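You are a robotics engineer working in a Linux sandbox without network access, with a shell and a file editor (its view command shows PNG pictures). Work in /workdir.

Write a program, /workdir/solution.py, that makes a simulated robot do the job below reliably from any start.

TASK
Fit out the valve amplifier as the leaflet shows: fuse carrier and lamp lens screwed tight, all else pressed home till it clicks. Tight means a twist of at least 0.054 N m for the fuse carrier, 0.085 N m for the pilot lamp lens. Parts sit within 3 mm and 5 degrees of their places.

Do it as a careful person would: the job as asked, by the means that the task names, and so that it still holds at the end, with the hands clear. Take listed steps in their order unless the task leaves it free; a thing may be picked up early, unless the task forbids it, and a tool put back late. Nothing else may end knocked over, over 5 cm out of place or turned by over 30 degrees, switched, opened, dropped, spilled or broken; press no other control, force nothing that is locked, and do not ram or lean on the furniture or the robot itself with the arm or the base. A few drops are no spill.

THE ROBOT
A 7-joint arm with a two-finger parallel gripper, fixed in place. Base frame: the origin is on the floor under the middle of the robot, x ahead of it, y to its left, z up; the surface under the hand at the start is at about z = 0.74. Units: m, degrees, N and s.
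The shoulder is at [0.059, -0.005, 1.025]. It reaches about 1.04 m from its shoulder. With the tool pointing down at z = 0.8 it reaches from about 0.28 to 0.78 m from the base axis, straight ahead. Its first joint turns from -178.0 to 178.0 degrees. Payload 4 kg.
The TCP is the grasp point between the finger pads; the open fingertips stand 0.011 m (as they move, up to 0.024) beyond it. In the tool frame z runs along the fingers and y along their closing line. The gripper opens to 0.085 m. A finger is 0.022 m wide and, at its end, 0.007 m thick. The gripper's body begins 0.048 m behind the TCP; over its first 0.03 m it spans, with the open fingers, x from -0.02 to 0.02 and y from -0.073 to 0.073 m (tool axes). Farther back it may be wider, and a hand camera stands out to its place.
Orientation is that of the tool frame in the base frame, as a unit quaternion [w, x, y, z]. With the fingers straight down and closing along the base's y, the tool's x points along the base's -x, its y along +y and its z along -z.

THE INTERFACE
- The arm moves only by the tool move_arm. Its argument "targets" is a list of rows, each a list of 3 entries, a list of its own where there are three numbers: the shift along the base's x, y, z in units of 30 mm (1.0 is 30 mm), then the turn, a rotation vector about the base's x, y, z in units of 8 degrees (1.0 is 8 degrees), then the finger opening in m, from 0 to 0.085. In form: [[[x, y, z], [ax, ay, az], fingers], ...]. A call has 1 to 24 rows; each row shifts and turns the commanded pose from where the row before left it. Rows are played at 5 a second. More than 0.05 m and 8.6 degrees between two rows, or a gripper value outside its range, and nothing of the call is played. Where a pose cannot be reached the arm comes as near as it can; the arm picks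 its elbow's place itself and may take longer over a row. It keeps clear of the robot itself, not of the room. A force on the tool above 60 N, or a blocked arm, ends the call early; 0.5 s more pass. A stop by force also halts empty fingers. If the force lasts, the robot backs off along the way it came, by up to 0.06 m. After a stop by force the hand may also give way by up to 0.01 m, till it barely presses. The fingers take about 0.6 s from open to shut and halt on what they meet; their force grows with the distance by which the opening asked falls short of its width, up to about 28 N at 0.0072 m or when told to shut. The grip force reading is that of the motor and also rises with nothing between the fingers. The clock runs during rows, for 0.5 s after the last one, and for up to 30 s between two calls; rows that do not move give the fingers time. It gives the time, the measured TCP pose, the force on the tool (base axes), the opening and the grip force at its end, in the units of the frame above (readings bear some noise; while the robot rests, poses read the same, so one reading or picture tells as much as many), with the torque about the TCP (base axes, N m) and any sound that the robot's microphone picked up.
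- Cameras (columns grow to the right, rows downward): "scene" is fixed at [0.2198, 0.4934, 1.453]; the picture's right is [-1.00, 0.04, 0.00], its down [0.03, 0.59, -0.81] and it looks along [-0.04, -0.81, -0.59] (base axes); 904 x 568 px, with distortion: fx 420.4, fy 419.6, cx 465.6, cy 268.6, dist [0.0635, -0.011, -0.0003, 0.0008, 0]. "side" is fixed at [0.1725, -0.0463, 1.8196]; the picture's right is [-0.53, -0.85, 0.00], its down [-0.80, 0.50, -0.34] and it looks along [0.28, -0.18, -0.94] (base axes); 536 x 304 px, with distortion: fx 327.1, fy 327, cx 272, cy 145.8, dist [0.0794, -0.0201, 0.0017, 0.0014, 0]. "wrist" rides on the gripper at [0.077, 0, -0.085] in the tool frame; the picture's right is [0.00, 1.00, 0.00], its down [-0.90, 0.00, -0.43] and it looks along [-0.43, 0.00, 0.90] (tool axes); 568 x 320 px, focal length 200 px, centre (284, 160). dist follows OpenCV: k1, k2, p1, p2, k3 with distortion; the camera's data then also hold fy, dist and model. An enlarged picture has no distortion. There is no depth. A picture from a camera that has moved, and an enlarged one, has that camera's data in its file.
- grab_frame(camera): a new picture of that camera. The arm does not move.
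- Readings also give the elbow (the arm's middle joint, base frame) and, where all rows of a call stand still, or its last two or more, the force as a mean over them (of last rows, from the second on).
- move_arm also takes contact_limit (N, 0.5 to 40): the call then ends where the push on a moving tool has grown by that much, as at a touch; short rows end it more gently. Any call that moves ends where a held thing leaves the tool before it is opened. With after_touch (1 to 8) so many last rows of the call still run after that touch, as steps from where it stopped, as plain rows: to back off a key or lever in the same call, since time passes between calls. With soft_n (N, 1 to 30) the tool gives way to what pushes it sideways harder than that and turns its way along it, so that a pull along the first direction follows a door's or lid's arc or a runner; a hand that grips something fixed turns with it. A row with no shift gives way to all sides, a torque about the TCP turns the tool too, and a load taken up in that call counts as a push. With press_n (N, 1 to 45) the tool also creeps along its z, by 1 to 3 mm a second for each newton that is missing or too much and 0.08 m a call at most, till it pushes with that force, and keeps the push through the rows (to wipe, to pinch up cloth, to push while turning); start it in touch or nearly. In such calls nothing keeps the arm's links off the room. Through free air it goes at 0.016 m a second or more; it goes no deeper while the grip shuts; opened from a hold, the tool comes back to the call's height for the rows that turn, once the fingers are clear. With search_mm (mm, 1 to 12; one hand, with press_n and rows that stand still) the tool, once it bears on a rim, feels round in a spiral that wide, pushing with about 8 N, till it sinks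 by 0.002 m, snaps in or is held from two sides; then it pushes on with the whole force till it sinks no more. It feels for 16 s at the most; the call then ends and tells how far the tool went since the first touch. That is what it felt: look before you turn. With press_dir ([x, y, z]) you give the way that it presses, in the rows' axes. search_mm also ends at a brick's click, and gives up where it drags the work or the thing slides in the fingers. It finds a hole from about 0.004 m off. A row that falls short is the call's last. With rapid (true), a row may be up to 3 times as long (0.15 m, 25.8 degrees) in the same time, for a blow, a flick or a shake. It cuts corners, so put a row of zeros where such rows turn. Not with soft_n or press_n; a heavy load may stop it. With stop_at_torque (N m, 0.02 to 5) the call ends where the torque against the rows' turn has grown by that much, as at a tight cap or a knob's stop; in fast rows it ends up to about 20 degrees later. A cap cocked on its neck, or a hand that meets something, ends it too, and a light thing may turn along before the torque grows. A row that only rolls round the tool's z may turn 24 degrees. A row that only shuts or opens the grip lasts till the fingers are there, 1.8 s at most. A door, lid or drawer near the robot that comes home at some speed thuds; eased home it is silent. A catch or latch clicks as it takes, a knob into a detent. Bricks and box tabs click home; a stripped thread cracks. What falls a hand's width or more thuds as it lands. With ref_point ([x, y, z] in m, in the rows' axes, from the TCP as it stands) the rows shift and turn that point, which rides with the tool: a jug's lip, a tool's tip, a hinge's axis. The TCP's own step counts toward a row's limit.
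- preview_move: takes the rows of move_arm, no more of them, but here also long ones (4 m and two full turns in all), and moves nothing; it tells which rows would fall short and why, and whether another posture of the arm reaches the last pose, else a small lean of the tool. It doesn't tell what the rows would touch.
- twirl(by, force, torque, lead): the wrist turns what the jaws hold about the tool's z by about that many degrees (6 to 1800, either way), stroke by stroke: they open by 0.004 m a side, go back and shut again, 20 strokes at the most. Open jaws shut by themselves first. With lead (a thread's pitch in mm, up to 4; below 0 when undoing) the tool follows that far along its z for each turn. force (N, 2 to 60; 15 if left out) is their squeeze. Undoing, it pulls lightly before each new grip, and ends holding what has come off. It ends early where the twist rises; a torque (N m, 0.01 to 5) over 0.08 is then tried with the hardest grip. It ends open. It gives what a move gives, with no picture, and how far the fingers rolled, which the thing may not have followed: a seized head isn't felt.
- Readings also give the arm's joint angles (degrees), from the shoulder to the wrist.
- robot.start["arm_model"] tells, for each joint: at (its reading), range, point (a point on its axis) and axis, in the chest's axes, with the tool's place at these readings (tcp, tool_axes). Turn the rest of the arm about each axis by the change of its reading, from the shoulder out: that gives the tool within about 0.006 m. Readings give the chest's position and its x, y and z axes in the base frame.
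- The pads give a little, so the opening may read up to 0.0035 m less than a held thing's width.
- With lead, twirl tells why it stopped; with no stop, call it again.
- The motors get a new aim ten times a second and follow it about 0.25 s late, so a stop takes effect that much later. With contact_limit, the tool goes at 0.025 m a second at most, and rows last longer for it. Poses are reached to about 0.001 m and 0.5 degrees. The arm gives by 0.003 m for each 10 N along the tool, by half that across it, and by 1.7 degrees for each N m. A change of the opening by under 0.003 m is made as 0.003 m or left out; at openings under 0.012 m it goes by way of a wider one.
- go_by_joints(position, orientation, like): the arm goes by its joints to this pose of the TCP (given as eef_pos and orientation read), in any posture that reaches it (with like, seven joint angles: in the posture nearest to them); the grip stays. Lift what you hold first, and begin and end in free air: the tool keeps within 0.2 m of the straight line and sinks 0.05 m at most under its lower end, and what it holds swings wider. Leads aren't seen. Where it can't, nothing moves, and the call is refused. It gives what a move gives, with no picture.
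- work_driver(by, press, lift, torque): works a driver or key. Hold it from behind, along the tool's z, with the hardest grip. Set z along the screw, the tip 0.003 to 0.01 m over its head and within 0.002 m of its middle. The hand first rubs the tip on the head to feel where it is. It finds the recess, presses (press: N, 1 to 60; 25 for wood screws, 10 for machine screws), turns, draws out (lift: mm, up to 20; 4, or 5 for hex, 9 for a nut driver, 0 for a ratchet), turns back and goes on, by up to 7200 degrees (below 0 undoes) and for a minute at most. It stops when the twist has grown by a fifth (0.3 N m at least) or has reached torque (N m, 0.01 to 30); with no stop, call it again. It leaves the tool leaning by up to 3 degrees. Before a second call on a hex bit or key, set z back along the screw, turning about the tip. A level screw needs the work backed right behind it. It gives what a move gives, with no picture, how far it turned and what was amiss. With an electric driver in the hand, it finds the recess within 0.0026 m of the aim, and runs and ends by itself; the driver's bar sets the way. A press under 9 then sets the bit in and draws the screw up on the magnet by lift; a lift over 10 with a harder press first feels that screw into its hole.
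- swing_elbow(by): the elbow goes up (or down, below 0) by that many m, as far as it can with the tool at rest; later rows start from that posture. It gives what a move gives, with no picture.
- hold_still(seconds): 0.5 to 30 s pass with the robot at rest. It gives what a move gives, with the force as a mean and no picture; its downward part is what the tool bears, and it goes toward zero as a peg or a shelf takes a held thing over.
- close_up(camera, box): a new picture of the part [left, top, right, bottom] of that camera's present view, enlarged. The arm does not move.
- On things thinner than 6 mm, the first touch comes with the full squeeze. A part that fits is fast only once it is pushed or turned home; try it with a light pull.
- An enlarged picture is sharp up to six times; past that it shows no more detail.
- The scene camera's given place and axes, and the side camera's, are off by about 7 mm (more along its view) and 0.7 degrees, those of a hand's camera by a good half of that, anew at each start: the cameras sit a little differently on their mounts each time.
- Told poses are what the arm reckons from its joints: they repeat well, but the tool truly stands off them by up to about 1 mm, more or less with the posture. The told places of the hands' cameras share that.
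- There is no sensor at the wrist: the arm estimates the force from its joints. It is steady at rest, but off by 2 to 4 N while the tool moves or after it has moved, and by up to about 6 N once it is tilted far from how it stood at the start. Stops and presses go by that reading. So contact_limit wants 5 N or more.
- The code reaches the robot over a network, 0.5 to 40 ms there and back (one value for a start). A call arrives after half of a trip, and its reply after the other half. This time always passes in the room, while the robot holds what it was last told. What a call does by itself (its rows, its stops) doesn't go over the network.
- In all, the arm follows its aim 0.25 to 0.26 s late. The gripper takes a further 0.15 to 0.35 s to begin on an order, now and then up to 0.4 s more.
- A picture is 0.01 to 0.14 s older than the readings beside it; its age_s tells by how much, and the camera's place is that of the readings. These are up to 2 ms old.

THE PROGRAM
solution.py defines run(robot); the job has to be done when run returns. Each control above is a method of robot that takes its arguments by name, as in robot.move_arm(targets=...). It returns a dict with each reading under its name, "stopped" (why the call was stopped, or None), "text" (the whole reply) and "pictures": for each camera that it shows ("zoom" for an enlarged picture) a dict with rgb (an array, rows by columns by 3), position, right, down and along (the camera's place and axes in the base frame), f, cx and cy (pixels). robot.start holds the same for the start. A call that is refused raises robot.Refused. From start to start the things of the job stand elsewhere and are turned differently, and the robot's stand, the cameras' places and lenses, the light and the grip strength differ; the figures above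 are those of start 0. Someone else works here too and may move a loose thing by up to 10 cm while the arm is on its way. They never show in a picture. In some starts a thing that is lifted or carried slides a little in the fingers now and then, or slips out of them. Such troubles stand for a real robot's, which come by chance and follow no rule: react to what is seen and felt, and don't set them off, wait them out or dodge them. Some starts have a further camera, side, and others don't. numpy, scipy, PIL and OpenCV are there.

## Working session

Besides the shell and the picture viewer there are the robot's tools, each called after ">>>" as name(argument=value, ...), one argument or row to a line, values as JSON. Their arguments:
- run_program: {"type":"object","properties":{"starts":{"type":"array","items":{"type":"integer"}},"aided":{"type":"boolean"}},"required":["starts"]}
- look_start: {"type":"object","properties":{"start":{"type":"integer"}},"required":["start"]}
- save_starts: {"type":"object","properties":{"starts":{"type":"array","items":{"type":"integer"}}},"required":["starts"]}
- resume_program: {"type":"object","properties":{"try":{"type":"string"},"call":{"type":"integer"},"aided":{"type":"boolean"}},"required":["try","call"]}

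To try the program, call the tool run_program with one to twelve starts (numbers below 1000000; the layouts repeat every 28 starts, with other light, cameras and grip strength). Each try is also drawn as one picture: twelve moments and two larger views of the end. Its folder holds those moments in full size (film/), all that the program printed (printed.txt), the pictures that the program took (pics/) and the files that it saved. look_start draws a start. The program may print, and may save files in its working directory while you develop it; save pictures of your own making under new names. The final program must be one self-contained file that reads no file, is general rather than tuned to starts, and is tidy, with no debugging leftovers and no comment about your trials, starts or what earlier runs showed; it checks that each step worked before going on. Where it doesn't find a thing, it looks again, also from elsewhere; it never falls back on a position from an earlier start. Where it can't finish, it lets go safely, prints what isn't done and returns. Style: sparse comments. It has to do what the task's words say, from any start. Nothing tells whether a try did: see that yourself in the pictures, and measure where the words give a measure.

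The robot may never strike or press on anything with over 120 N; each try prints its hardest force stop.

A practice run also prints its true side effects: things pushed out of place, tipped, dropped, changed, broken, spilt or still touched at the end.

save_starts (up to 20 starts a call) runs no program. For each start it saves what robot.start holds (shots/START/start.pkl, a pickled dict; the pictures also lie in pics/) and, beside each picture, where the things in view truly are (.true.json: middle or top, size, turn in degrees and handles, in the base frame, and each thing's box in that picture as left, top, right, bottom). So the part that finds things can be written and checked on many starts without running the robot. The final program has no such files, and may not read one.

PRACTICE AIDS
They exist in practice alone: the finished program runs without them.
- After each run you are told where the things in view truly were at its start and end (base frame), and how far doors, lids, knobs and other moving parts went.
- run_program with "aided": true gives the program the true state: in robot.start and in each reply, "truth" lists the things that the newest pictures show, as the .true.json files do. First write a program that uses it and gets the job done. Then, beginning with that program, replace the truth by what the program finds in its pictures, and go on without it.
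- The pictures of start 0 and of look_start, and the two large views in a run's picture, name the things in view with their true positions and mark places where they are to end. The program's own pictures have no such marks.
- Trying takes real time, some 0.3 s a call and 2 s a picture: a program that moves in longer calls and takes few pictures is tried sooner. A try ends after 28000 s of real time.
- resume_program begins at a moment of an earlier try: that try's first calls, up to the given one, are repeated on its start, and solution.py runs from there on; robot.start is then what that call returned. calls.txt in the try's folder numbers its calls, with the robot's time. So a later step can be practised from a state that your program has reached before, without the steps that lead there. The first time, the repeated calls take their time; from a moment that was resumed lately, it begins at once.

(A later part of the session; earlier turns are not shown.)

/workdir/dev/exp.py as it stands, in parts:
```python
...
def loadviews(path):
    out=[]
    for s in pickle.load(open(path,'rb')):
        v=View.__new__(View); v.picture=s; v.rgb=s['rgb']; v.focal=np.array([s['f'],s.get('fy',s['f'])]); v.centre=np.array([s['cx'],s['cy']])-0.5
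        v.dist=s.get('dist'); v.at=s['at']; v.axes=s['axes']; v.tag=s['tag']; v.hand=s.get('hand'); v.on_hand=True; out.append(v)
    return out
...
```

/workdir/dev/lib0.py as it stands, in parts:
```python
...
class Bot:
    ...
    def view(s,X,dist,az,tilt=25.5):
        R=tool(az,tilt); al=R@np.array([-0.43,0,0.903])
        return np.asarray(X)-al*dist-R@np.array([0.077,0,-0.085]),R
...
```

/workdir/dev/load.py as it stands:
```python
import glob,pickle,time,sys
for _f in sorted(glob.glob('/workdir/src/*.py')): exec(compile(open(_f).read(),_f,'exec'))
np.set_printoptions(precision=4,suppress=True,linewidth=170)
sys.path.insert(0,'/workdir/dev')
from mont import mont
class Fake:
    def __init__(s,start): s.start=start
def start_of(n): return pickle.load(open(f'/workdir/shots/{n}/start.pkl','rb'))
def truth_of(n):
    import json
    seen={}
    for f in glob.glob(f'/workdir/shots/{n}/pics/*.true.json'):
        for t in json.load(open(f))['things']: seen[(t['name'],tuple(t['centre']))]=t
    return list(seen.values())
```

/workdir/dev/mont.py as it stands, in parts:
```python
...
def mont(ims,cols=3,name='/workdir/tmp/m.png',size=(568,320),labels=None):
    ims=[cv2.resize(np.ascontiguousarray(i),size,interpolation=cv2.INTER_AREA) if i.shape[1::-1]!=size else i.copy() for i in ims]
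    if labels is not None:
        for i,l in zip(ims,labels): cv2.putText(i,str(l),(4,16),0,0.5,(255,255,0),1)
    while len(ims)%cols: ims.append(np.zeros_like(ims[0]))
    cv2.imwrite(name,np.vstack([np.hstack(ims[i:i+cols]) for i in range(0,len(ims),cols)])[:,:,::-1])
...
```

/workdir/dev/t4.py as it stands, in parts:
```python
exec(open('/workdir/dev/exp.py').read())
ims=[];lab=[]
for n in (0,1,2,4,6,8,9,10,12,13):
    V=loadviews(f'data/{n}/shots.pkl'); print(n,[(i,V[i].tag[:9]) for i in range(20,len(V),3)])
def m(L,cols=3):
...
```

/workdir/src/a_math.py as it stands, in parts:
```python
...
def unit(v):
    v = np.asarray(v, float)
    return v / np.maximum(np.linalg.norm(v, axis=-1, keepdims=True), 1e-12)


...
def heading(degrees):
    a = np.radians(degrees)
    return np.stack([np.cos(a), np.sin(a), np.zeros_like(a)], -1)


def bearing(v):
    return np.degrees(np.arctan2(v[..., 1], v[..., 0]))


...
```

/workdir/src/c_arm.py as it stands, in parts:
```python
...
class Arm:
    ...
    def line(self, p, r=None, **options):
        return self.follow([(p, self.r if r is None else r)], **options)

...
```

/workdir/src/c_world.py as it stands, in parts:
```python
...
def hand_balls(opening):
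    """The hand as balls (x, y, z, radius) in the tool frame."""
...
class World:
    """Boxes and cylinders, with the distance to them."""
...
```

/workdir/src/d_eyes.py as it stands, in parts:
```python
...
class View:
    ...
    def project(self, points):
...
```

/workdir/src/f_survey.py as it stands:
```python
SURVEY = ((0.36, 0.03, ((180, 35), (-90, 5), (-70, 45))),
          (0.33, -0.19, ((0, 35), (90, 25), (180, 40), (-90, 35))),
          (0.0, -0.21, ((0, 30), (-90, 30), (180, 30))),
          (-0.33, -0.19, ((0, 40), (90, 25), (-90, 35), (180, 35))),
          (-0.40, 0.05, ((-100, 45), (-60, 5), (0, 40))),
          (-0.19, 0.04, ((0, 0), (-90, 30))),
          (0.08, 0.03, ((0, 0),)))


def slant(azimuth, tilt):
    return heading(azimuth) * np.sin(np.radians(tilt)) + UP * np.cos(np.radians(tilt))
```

View /workdir/tmp/m.png

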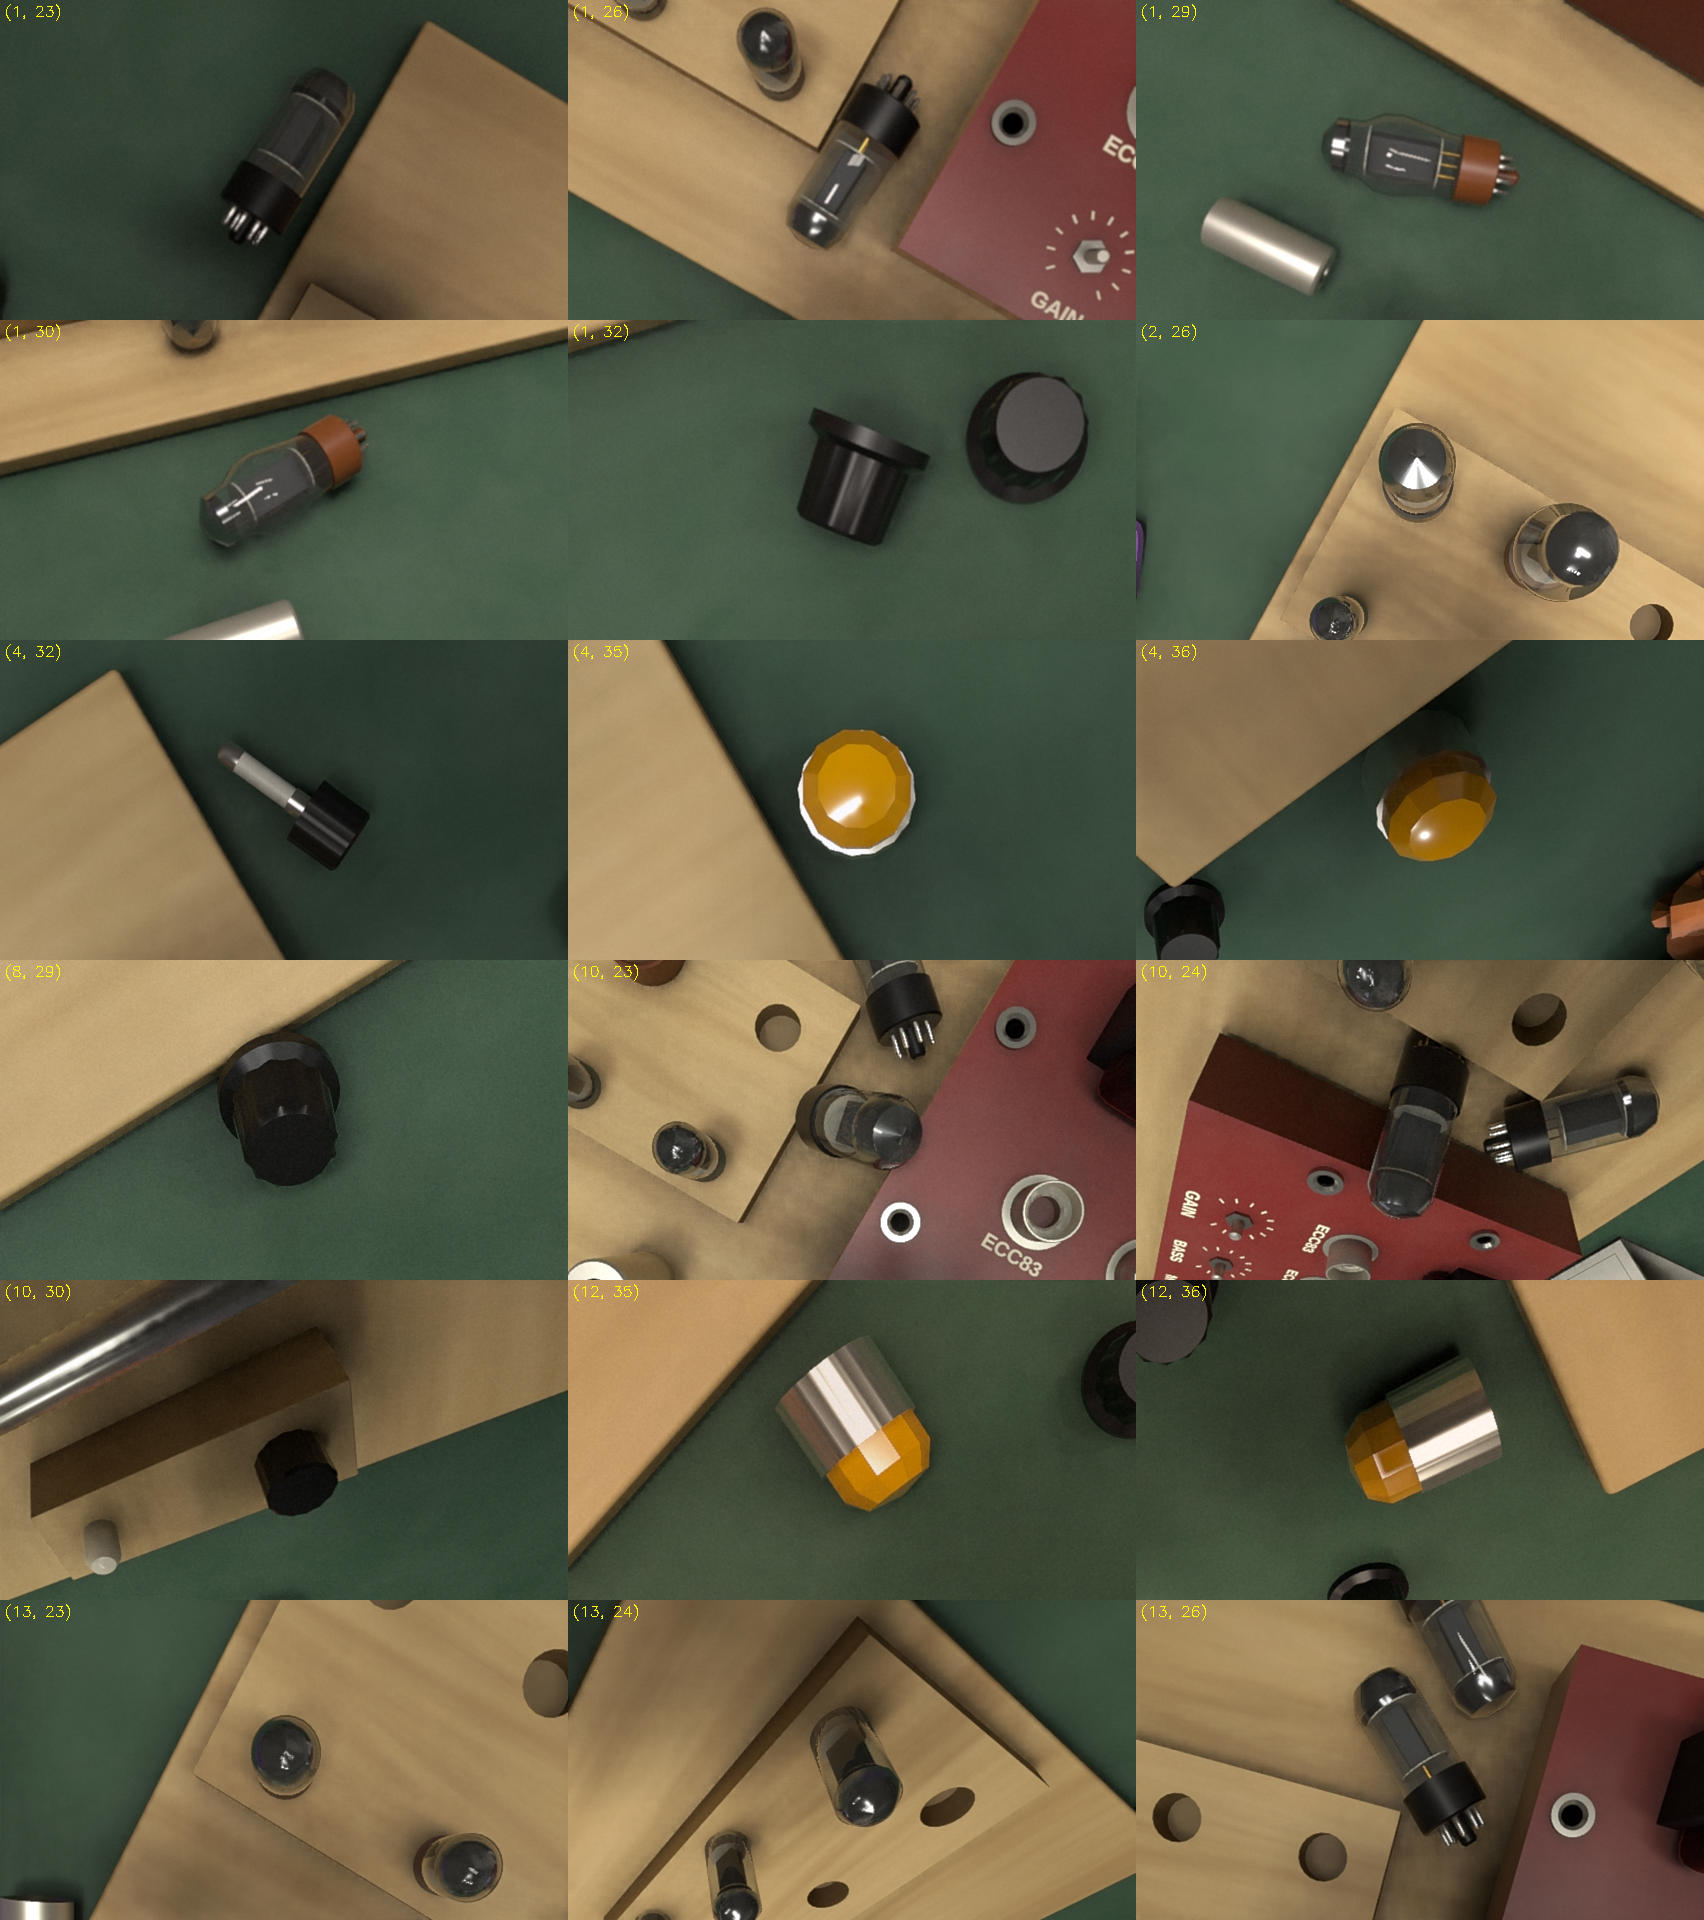

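```bash
cd /workdir; cat > dev/t5.py <<'E'
exec(open('/workdir/dev/exp.py').read())
def rect(v,c,ax,L,R,step):
    s=unit(v.at-c); side=unit(np.cross(ax,s))
    a,b=np.meshgrid(np.arange(-L,L,step),np.arange(-R,R,step)+step/2)
    uv=v.project(c+a[...,None]*ax+b[...,None]*side).astype(np.float32)
    return cv2.remap(v.rgb,uv[...,0],uv[...,1],cv2.INTER_CUBIC),side
def sym(v,c,axes,L,R):
    best=(-1,)
    for ax in axes:
        im,side=rect(v,c,ax,L,R+0.002,0.0003); g=cv2.GaussianBlur(np.sqrt(im.astype(np.float32)),(0,0),1); e=np.sqrt(np.linalg.norm(cv2.Sobel(g,-1,0,1),axis=-1))
        e-=e.mean(); n=len(e)
        for d in range(-12,13):
            f=np.roll(e[::-1],d,0); s=(e*f)[8:-8].mean()
            if s>best[0]: best=s,ax,c+side*d*0.00015
    return best[1:]
def draw(im,L,R,step):
    im=(255*(im/255.)**0.65).astype(np.uint8)
    for a in np.arange(-int(L*200)*5,L*1000,5):
        x=int(round((a/1000+L)/step)); cv2.line(im,(x,0),(x,14),(255,255,0)); cv2.putText(im,str(int(a)),(x-8,26),0,0.35,(255,255,0))
        for b in np.arange(-int(R*200)*5,R*1000,5): cv2.circle(im,(x,int(round((b/1000+R)/step))),1,(0,255,255),-1)
    return im
out=[]
for n,i,name,L,R,step in ((13,26,'power',0.05,0.02,0.0001),(1,29,'rect',0.055,0.022,0.00011),(4,32,'fuse',0.025,0.015,0.0001),(12,35,'lens',0.025,0.015,0.0001),(1,32,'knob',0.025,0.015,0.0001),(9,20,'shield',0.05,0.018,0.0001)):
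    V=loadviews(f'data/{n}/shots.pkl'); v=V[i]; T=[t for t in pickle.load(open(f'data/{n}/truth.pkl','rb')) if name in t['name'] and t['tilt']>60]
    t=min(T,key=lambda t:np.linalg.norm(v.project(t['c'])-[284,160])); c=t['c']; tl=t['tilt']
    axes=[heading(a)*np.sin(np.radians(tl))+UP*np.cos(np.radians(tl)) for a in np.arange(0,360,1.0)]
    ax,c=sym(v,c,axes,min(L,max(t['size'])*0.6),R); print(name,t['size'],tl,bearing(ax),c)
    out.append(draw(rect(v,c,ax,L,R,step)[0],L,R,step))
V=loadviews('runs/011_start0/shots.pkl')
for i,L in ((13,0.05),(9,0.025)):
    v=V[i]; p,r,w=v.hand; c=p+r[:,2]*0.03
    ax,c=sym(v,c+0*r[:,1],[r[:,2]],0.04,0.03)
    out.append(draw(rect(v,c,-ax,L,0.018 if L>0.03 else 0.015,0.0001)[0],L,0.018 if L>0.03 else 0.015,0.0001))
W=1000
rows=[out[0],out[1],np.hstack([out[2],out[3]]),np.hstack([out[4],out[7]]),out[5],out[6]]
cv2.imwrite('tmp/m.png',np.vstack([np.pad(r,((0,0),(0,max(0,W-r.shape[1])),(0,0)))[:,:W] for r in rows])[:,:,::-1])
E
python3 dev/t5.py
```

```text
power [0.032, 0.032, 0.083] 92 -42.99999999999998 [-0.2267  0.0556  0.7688]
rect [0.039, 0.039, 0.097] 86 14.999999999999998 [-0.1896 -0.2042  0.7583]
fuse [0.019, 0.019, 0.044] 90 114.00000000000001 [0.452  0.1054 0.7495]
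lens [0.025, 0.025, 0.03] 90 87.0 [ 0.3807 -0.1811  0.7521]
knob [0.024, 0.023, 0.019] 98 54.99999999999999 [ 0.2573 -0.1924  0.7501]
shield [0.028, 0.028, 0.06] 90 -179.0 [-0.2435 -0.1777  0.7538]
```

View /workdir/tmp/m.png

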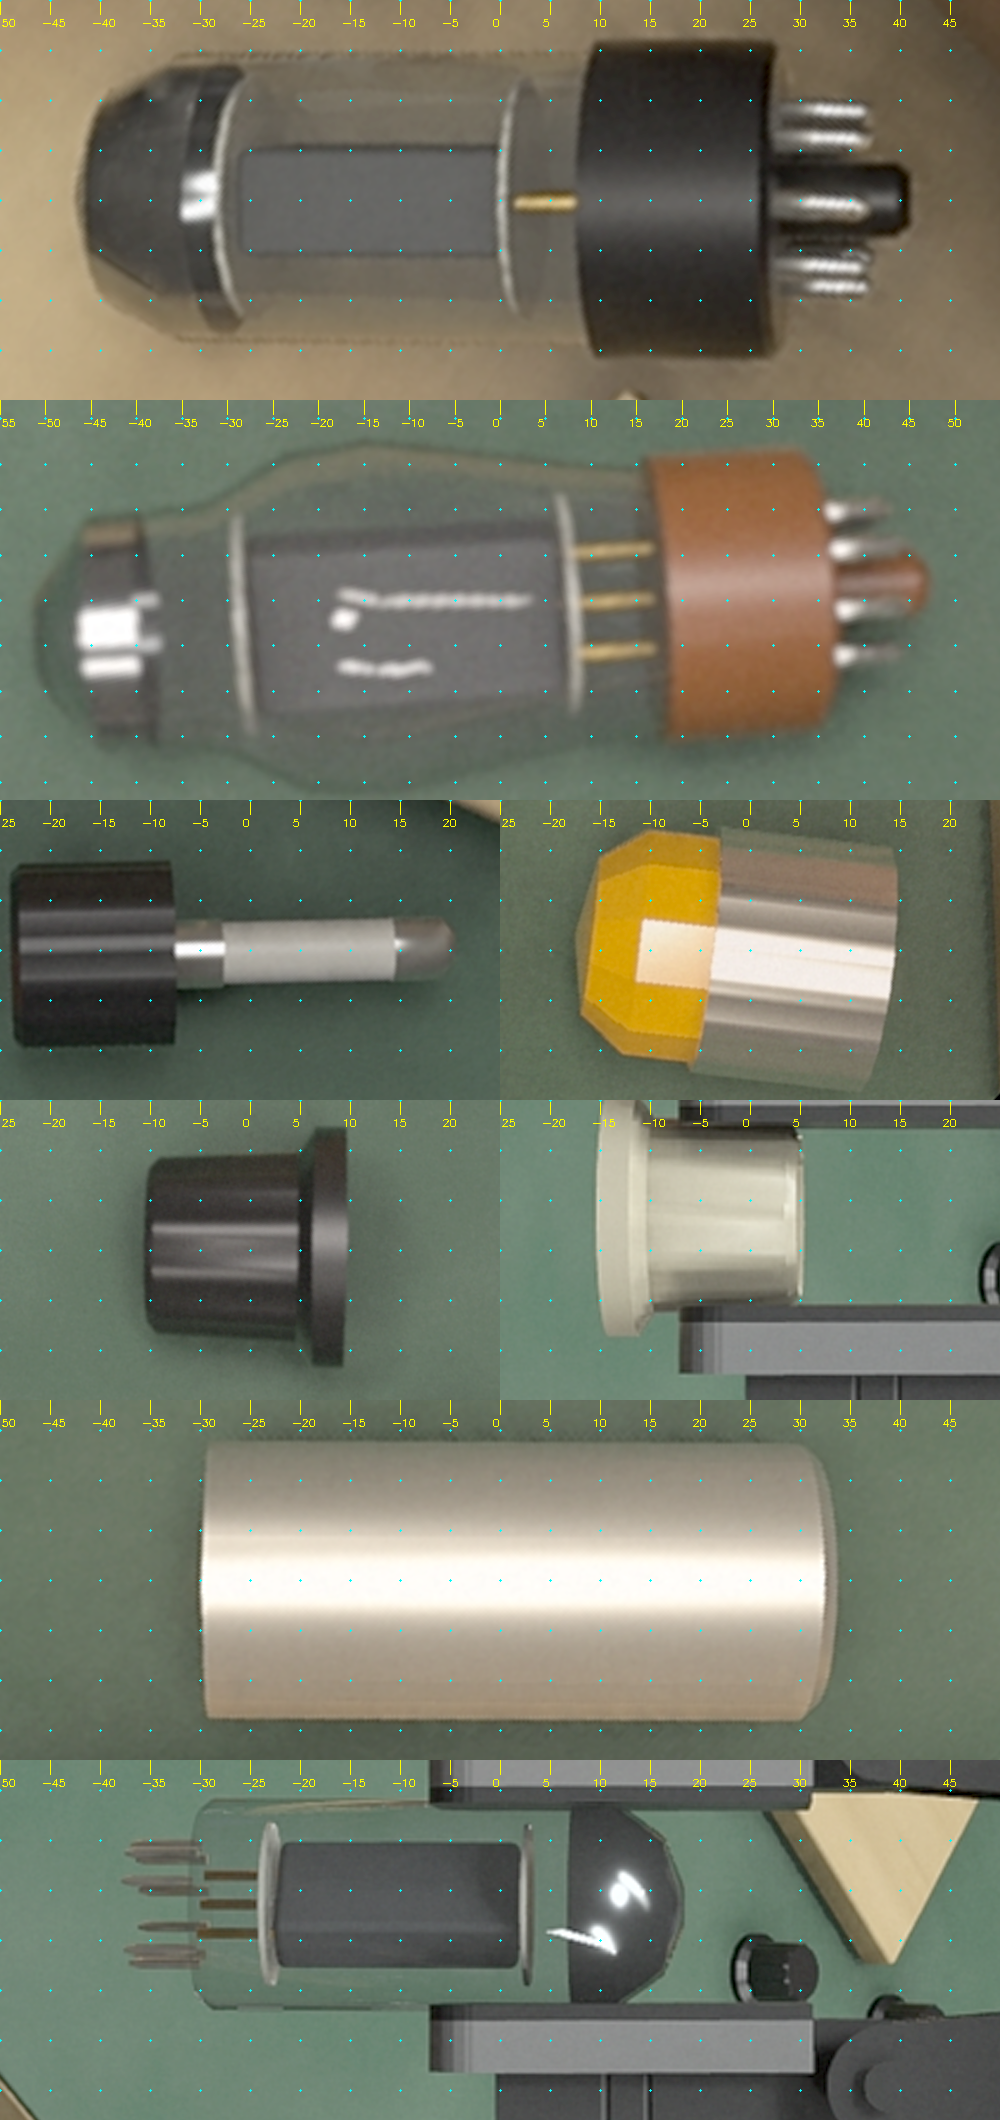

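```bash
cd /workdir; cat > dev/t6.py <<'E'
exec(open('/workdir/dev/exp.py').read())
W=World()
SURF={"table":1,"board":2,"rack":2,"handle block":2,"bulb block":2,"chassis":3}
def backdrop(view,world):
    h,w=view.rgb.shape[:2]
    px=np.stack(np.meshgrid(np.arange(0,w,2)+0.5,np.arange(0,h,2)+0.5),-1)
    rays=view.rays(px); depth=np.full(px.shape[:2],3.0); lab=np.zeros(px.shape[:2],np.uint8)
    for name,(m,half,axes) in world.boxes.items():
        o=(view.at-m)@axes; d=1/(rays@axes+1e-12); a=(-half-o)*d; b=(half-o)*d
        near=np.minimum(a,b).max(-1); far=np.maximum(a,b).min(-1); hit=(near<far)&(near>0)&(near<depth)
        depth[hit]=near[hit]; lab[hit]=SURF.get(name,0)
    return cv2.resize(lab,(w,h),interpolation=0),cv2.resize(depth,(w,h),interpolation=0)
for n in (0,1,2,4,6,8,9,10,12,13):
    V=loadviews(f'data/{n}/shots.pkl'); R={1:[],2:[],3:[]}
    for v in V:
        lab,_=backdrop(v,W); L=np.log(cv2.GaussianBlur(v.rgb,(0,0),1).astype(np.float32)+3)
        for k in R:
            m=lab==k
            if m.sum()>15000:
                f=np.c_[L[m][:,0]-L[m][:,1],L[m][:,2]-L[m][:,1],L[m][:,1]]; med=np.median(f,0); R[k].append(np.r_[med,1.48*np.median(abs(f-med),0)])
    print(n,*[f"| {np.mean(R[k],0)[:3].round(2)} sdv {np.std(R[k],0)[:3].round(2)} in {np.mean(R[k],0)[3:].round(2)}" for k in R])
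E
python3 dev/t6.py
```

```text
0 | [-0.26 -0.24  4.44] sdv [0.01 0.01 0.13] in [0.03 0.02 0.1 ] | [ 0.16 -0.36  4.94] sdv [0.   0.01 0.1 ] in [0.01 0.02 0.17] | [ 0.59 -0.09  4.17] sdv [0.14 0.03 0.18] in [0.16 0.04 0.26]
1 | [-0.23 -0.23  4.36] sdv [0.01 0.01 0.12] in [0.03 0.02 0.12] | [ 0.2  -0.36  4.87] sdv [0.01 0.01 0.11] in [0.02 0.02 0.15] | [ 0.64 -0.11  4.04] sdv [0.13 0.08 0.23] in [0.17 0.05 0.23]
2 | [-0.23 -0.23  4.7 ] sdv [0.01 0.01 0.13] in [0.02 0.02 0.11] | [ 0.18 -0.36  5.2 ] sdv [0.02 0.01 0.11] in [0.02 0.02 0.15] | [ 0.61 -0.1   4.4 ] sdv [0.13 0.03 0.22] in [0.15 0.03 0.24]
4 | [-0.26 -0.21  4.35] sdv [0.01 0.01 0.14] in [0.03 0.02 0.11] | [ 0.17 -0.34  4.89] sdv [0.01 0.01 0.13] in [0.01 0.02 0.13] | [ 0.62 -0.12  4.02] sdv [0.12 0.12 0.27] in [0.17 0.06 0.26]
6 | [-0.21 -0.25  4.41] sdv [0.01 0.01 0.13] in [0.03 0.02 0.13] | [ 0.21 -0.38  4.92] sdv [0.01 0.01 0.14] in [0.01 0.02 0.16] | [ 0.67 -0.14  4.03] sdv [0.13 0.1  0.25] in [0.16 0.05 0.24]
8 | [-0.26 -0.23  4.38] sdv [0.01 0.01 0.14] in [0.03 0.02 0.13] | [ 0.16 -0.36  4.93] sdv [0.01 0.01 0.13] in [0.01 0.02 0.12] | [ 0.61 -0.09  4.12] sdv [0.13 0.03 0.16] in [0.17 0.04 0.25]
9 | [-0.2  -0.27  4.39] sdv [0.01 0.01 0.14] in [0.03 0.02 0.11] | [ 0.22 -0.4   4.91] sdv [0.01 0.01 0.12] in [0.01 0.02 0.15] | [ 0.68 -0.13  4.12] sdv [0.15 0.03 0.18] in [0.16 0.04 0.24]
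10 | [-0.26 -0.24  4.42] sdv [0.01 0.01 0.12] in [0.03 0.02 0.11] | [ 0.17 -0.37  4.9 ] sdv [0.01 0.01 0.14] in [0.02 0.02 0.2 ] | [ 0.59 -0.09  4.11] sdv [0.13 0.02 0.2 ] in [0.16 0.04 0.26]
12 | [-0.18 -0.3   4.25] sdv [0.01 0.01 0.13] in [0.03 0.02 0.12] | [ 0.25 -0.43  4.81] sdv [0.01 0.01 0.14] in [0.02 0.02 0.16] | [ 0.71 -0.18  4.  ] sdv [0.12 0.08 0.24] in [0.16 0.08 0.26]
13 | [-0.24 -0.25  4.41] sdv [0.01 0.01 0.14] in [0.03 0.02 0.11] | [ 0.18 -0.38  4.91] sdv [0.01 0.01 0.13] in [0.01 0.02 0.17] | [ 0.62 -0.13  4.1 ] sdv [0.13 0.08 0.18] in [0.15 0.04 0.27]
```

```bash
cd /workdir; cat > src/f_colour.py <<'E'
# ---------------------------------------------------------------- telling parts from what is behind them

MAT, WOOD, RED = 1, 2, 3
SURFACES = {"table": MAT, "board": WOOD, "rack": WOOD, "handle block": WOOD, "bulb block": WOOD, "chassis": RED}
PLAIN_LIGHT = {MAT: (4.15, 4.40, 4.165), WOOD: (5.09, 4.92, 4.56)}  # log of red, green and blue


def step_up(x, middle, width):
    return np.clip((x - middle) / width + 0.5, 0, 1)


def backdrop(view, world):
    """Which fixed surface each pixel would show, and how far off it is."""
    h, w = view.rgb.shape[:2]
    rays = view.rays(np.stack(np.meshgrid(np.arange(0.5, w, 2), np.arange(0.5, h, 2)), -1)).astype(np.float32)
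    depth, surface = np.full(rays.shape[:2], 3, np.float32), np.zeros(rays.shape[:2], np.uint8)
    for name, (middle, half, axes) in world.boxes.items():
        eye, slope = (view.at - middle) @ axes, 1 / (rays @ axes.astype(np.float32) + 1e-9)
        a, b = slope * (-half - eye).astype(np.float32), slope * (half - eye).astype(np.float32)
        near, far = cv2.split(np.minimum(a, b)), cv2.split(np.maximum(a, b))
        near, far = functools.reduce(np.maximum, near), functools.reduce(np.minimum, far)
        hit = (near < far) & (near > 0) & (near < depth)
        depth[hit], surface[hit] = near[hit], SURFACES.get(name, 0)
    return [cv2.resize(image, (w, h), interpolation=cv2.INTER_NEAREST) for image in (surface, depth)]


def hand_mask(view):
    p, r, width = view.hand
    balls = hand_balls(round(float(np.clip(width, 0, FULL_OPEN)), 3))
    points = p + balls[:, :3] @ r.T
    depth = (points - view.at) @ view.axes[:, 2]
    mask = np.zeros(view.rgb.shape[:2], np.uint8)
    for pixel, radius, z in zip(view.project(points), balls[:, 3], depth):
        if z > 0.035 and radius < 0.012:
            cv2.circle(mask, np.round(pixel).astype(int), int((radius + 0.002) * 1.15 * view.focal[0] / z), 1, -1)
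    return mask > 0


def log_colour(view):
    return np.log(cv2.GaussianBlur(view.rgb.astype(np.float32), (0, 0), 0.9) + 3)


def colour_cast(views, world):
    offsets = []
    for view in views:
        surface, colour = backdrop(view, world)[0], log_colour(view)
        offsets += [np.median(colour[surface == kind], 0) - plain for kind, plain in PLAIN_LIGHT.items()
                    if (surface == kind).mean() > 0.08]
    return np.median(offsets, 0).astype(np.float32)


def sort_pixels(view, world, cast):
    """Maps of how much each pixel looks like a loose thing and like each finish."""
    r, g, b = cv2.split(log_colour(view) - cast)
    warm, blue = r - g, b - g
    surface, view.depth = backdrop(view, world)
    looks = {MAT: step_up(-warm, 0.13, 0.09) * step_up(-blue, 0.10, 0.10) * step_up(g, 2.9, 0.6),
             WOOD: step_up(-blue - 0.1 * np.maximum(4.6 - g, 0), 0.26, 0.1) * step_up(warm, 0.08, 0.08)
             * step_up(-warm, -0.38, 0.1) * step_up(blue, -0.85, 0.2) * step_up(g, 3.2, 0.6),
             RED: step_up(warm, 0.30, 0.15) * step_up(blue + 0.3 * np.minimum(g - 3.8, 0), -0.62, 0.15)}
    slack = np.ones((2 * int(0.003 * view.focal[0] / np.median(view.depth)) + 1,) * 2, np.uint8)
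    bare = np.max([looks[kind] * cv2.dilate((surface == kind).astype(np.uint8), slack) for kind in looks], 0)
    loose = 1 - bare
    grey = step_up(-np.hypot(warm - 0.02, blue + 0.08), -0.32, 0.15)
    dark = step_up(-g, -4.35, 0.5) * grey
    pale = step_up(g, 4.3, 0.6) * grey
    orange = step_up(warm, 0.3, 0.12) * step_up(-blue, 0.4, 0.2)
    view.hidden = hand_mask(view)
    view.known = (cv2.erode((surface > 0).astype(np.uint8), slack) > 0) & ~view.hidden
    view.maps = np.dstack([loose, dark * loose, pale * loose, orange * loose]).astype(np.float32)
    return view


E
mv src/f_survey.py src/h_survey.py
cat > dev/t6.py <<'E'
exec(open('/workdir/dev/exp.py').read())
W=World(); ims=[];lab=[]
for n,i in eval(sys.argv[1]):
    V=loadviews(f'data/{n}/shots.pkl'); cast=colour_cast(V[:20:4],W); t=time.time(); v=sort_pixels(V[i],W,cast); m=v.maps
    im=np.dstack([m[...,3]+m[...,2],m[...,2]+0*m[...,0],m[...,1]+m[...,2]])+0.35*np.maximum(m[...,:1]-m[...,1:].sum(-1,keepdims=True),0)*[0,1,0]
    im=im.clip(0,1); im[~v.known]=im[~v.known]*0.4+0.2
    ims+=[v.rgb,(im*255).astype(np.uint8)]; lab+=[(n,i),'']
print(time.time()-t); mont(ims,4,labels=lab,size=(480,270))
E
python3 dev/t6.py "[(0,1),(0,17),(1,23),(4,36),(10,24),(10,30),(12,4),(12,14),(6,5),(2,10),(13,24),(8,18),(4,12),(9,19)]"
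```

```text
0.04543900489807129
```

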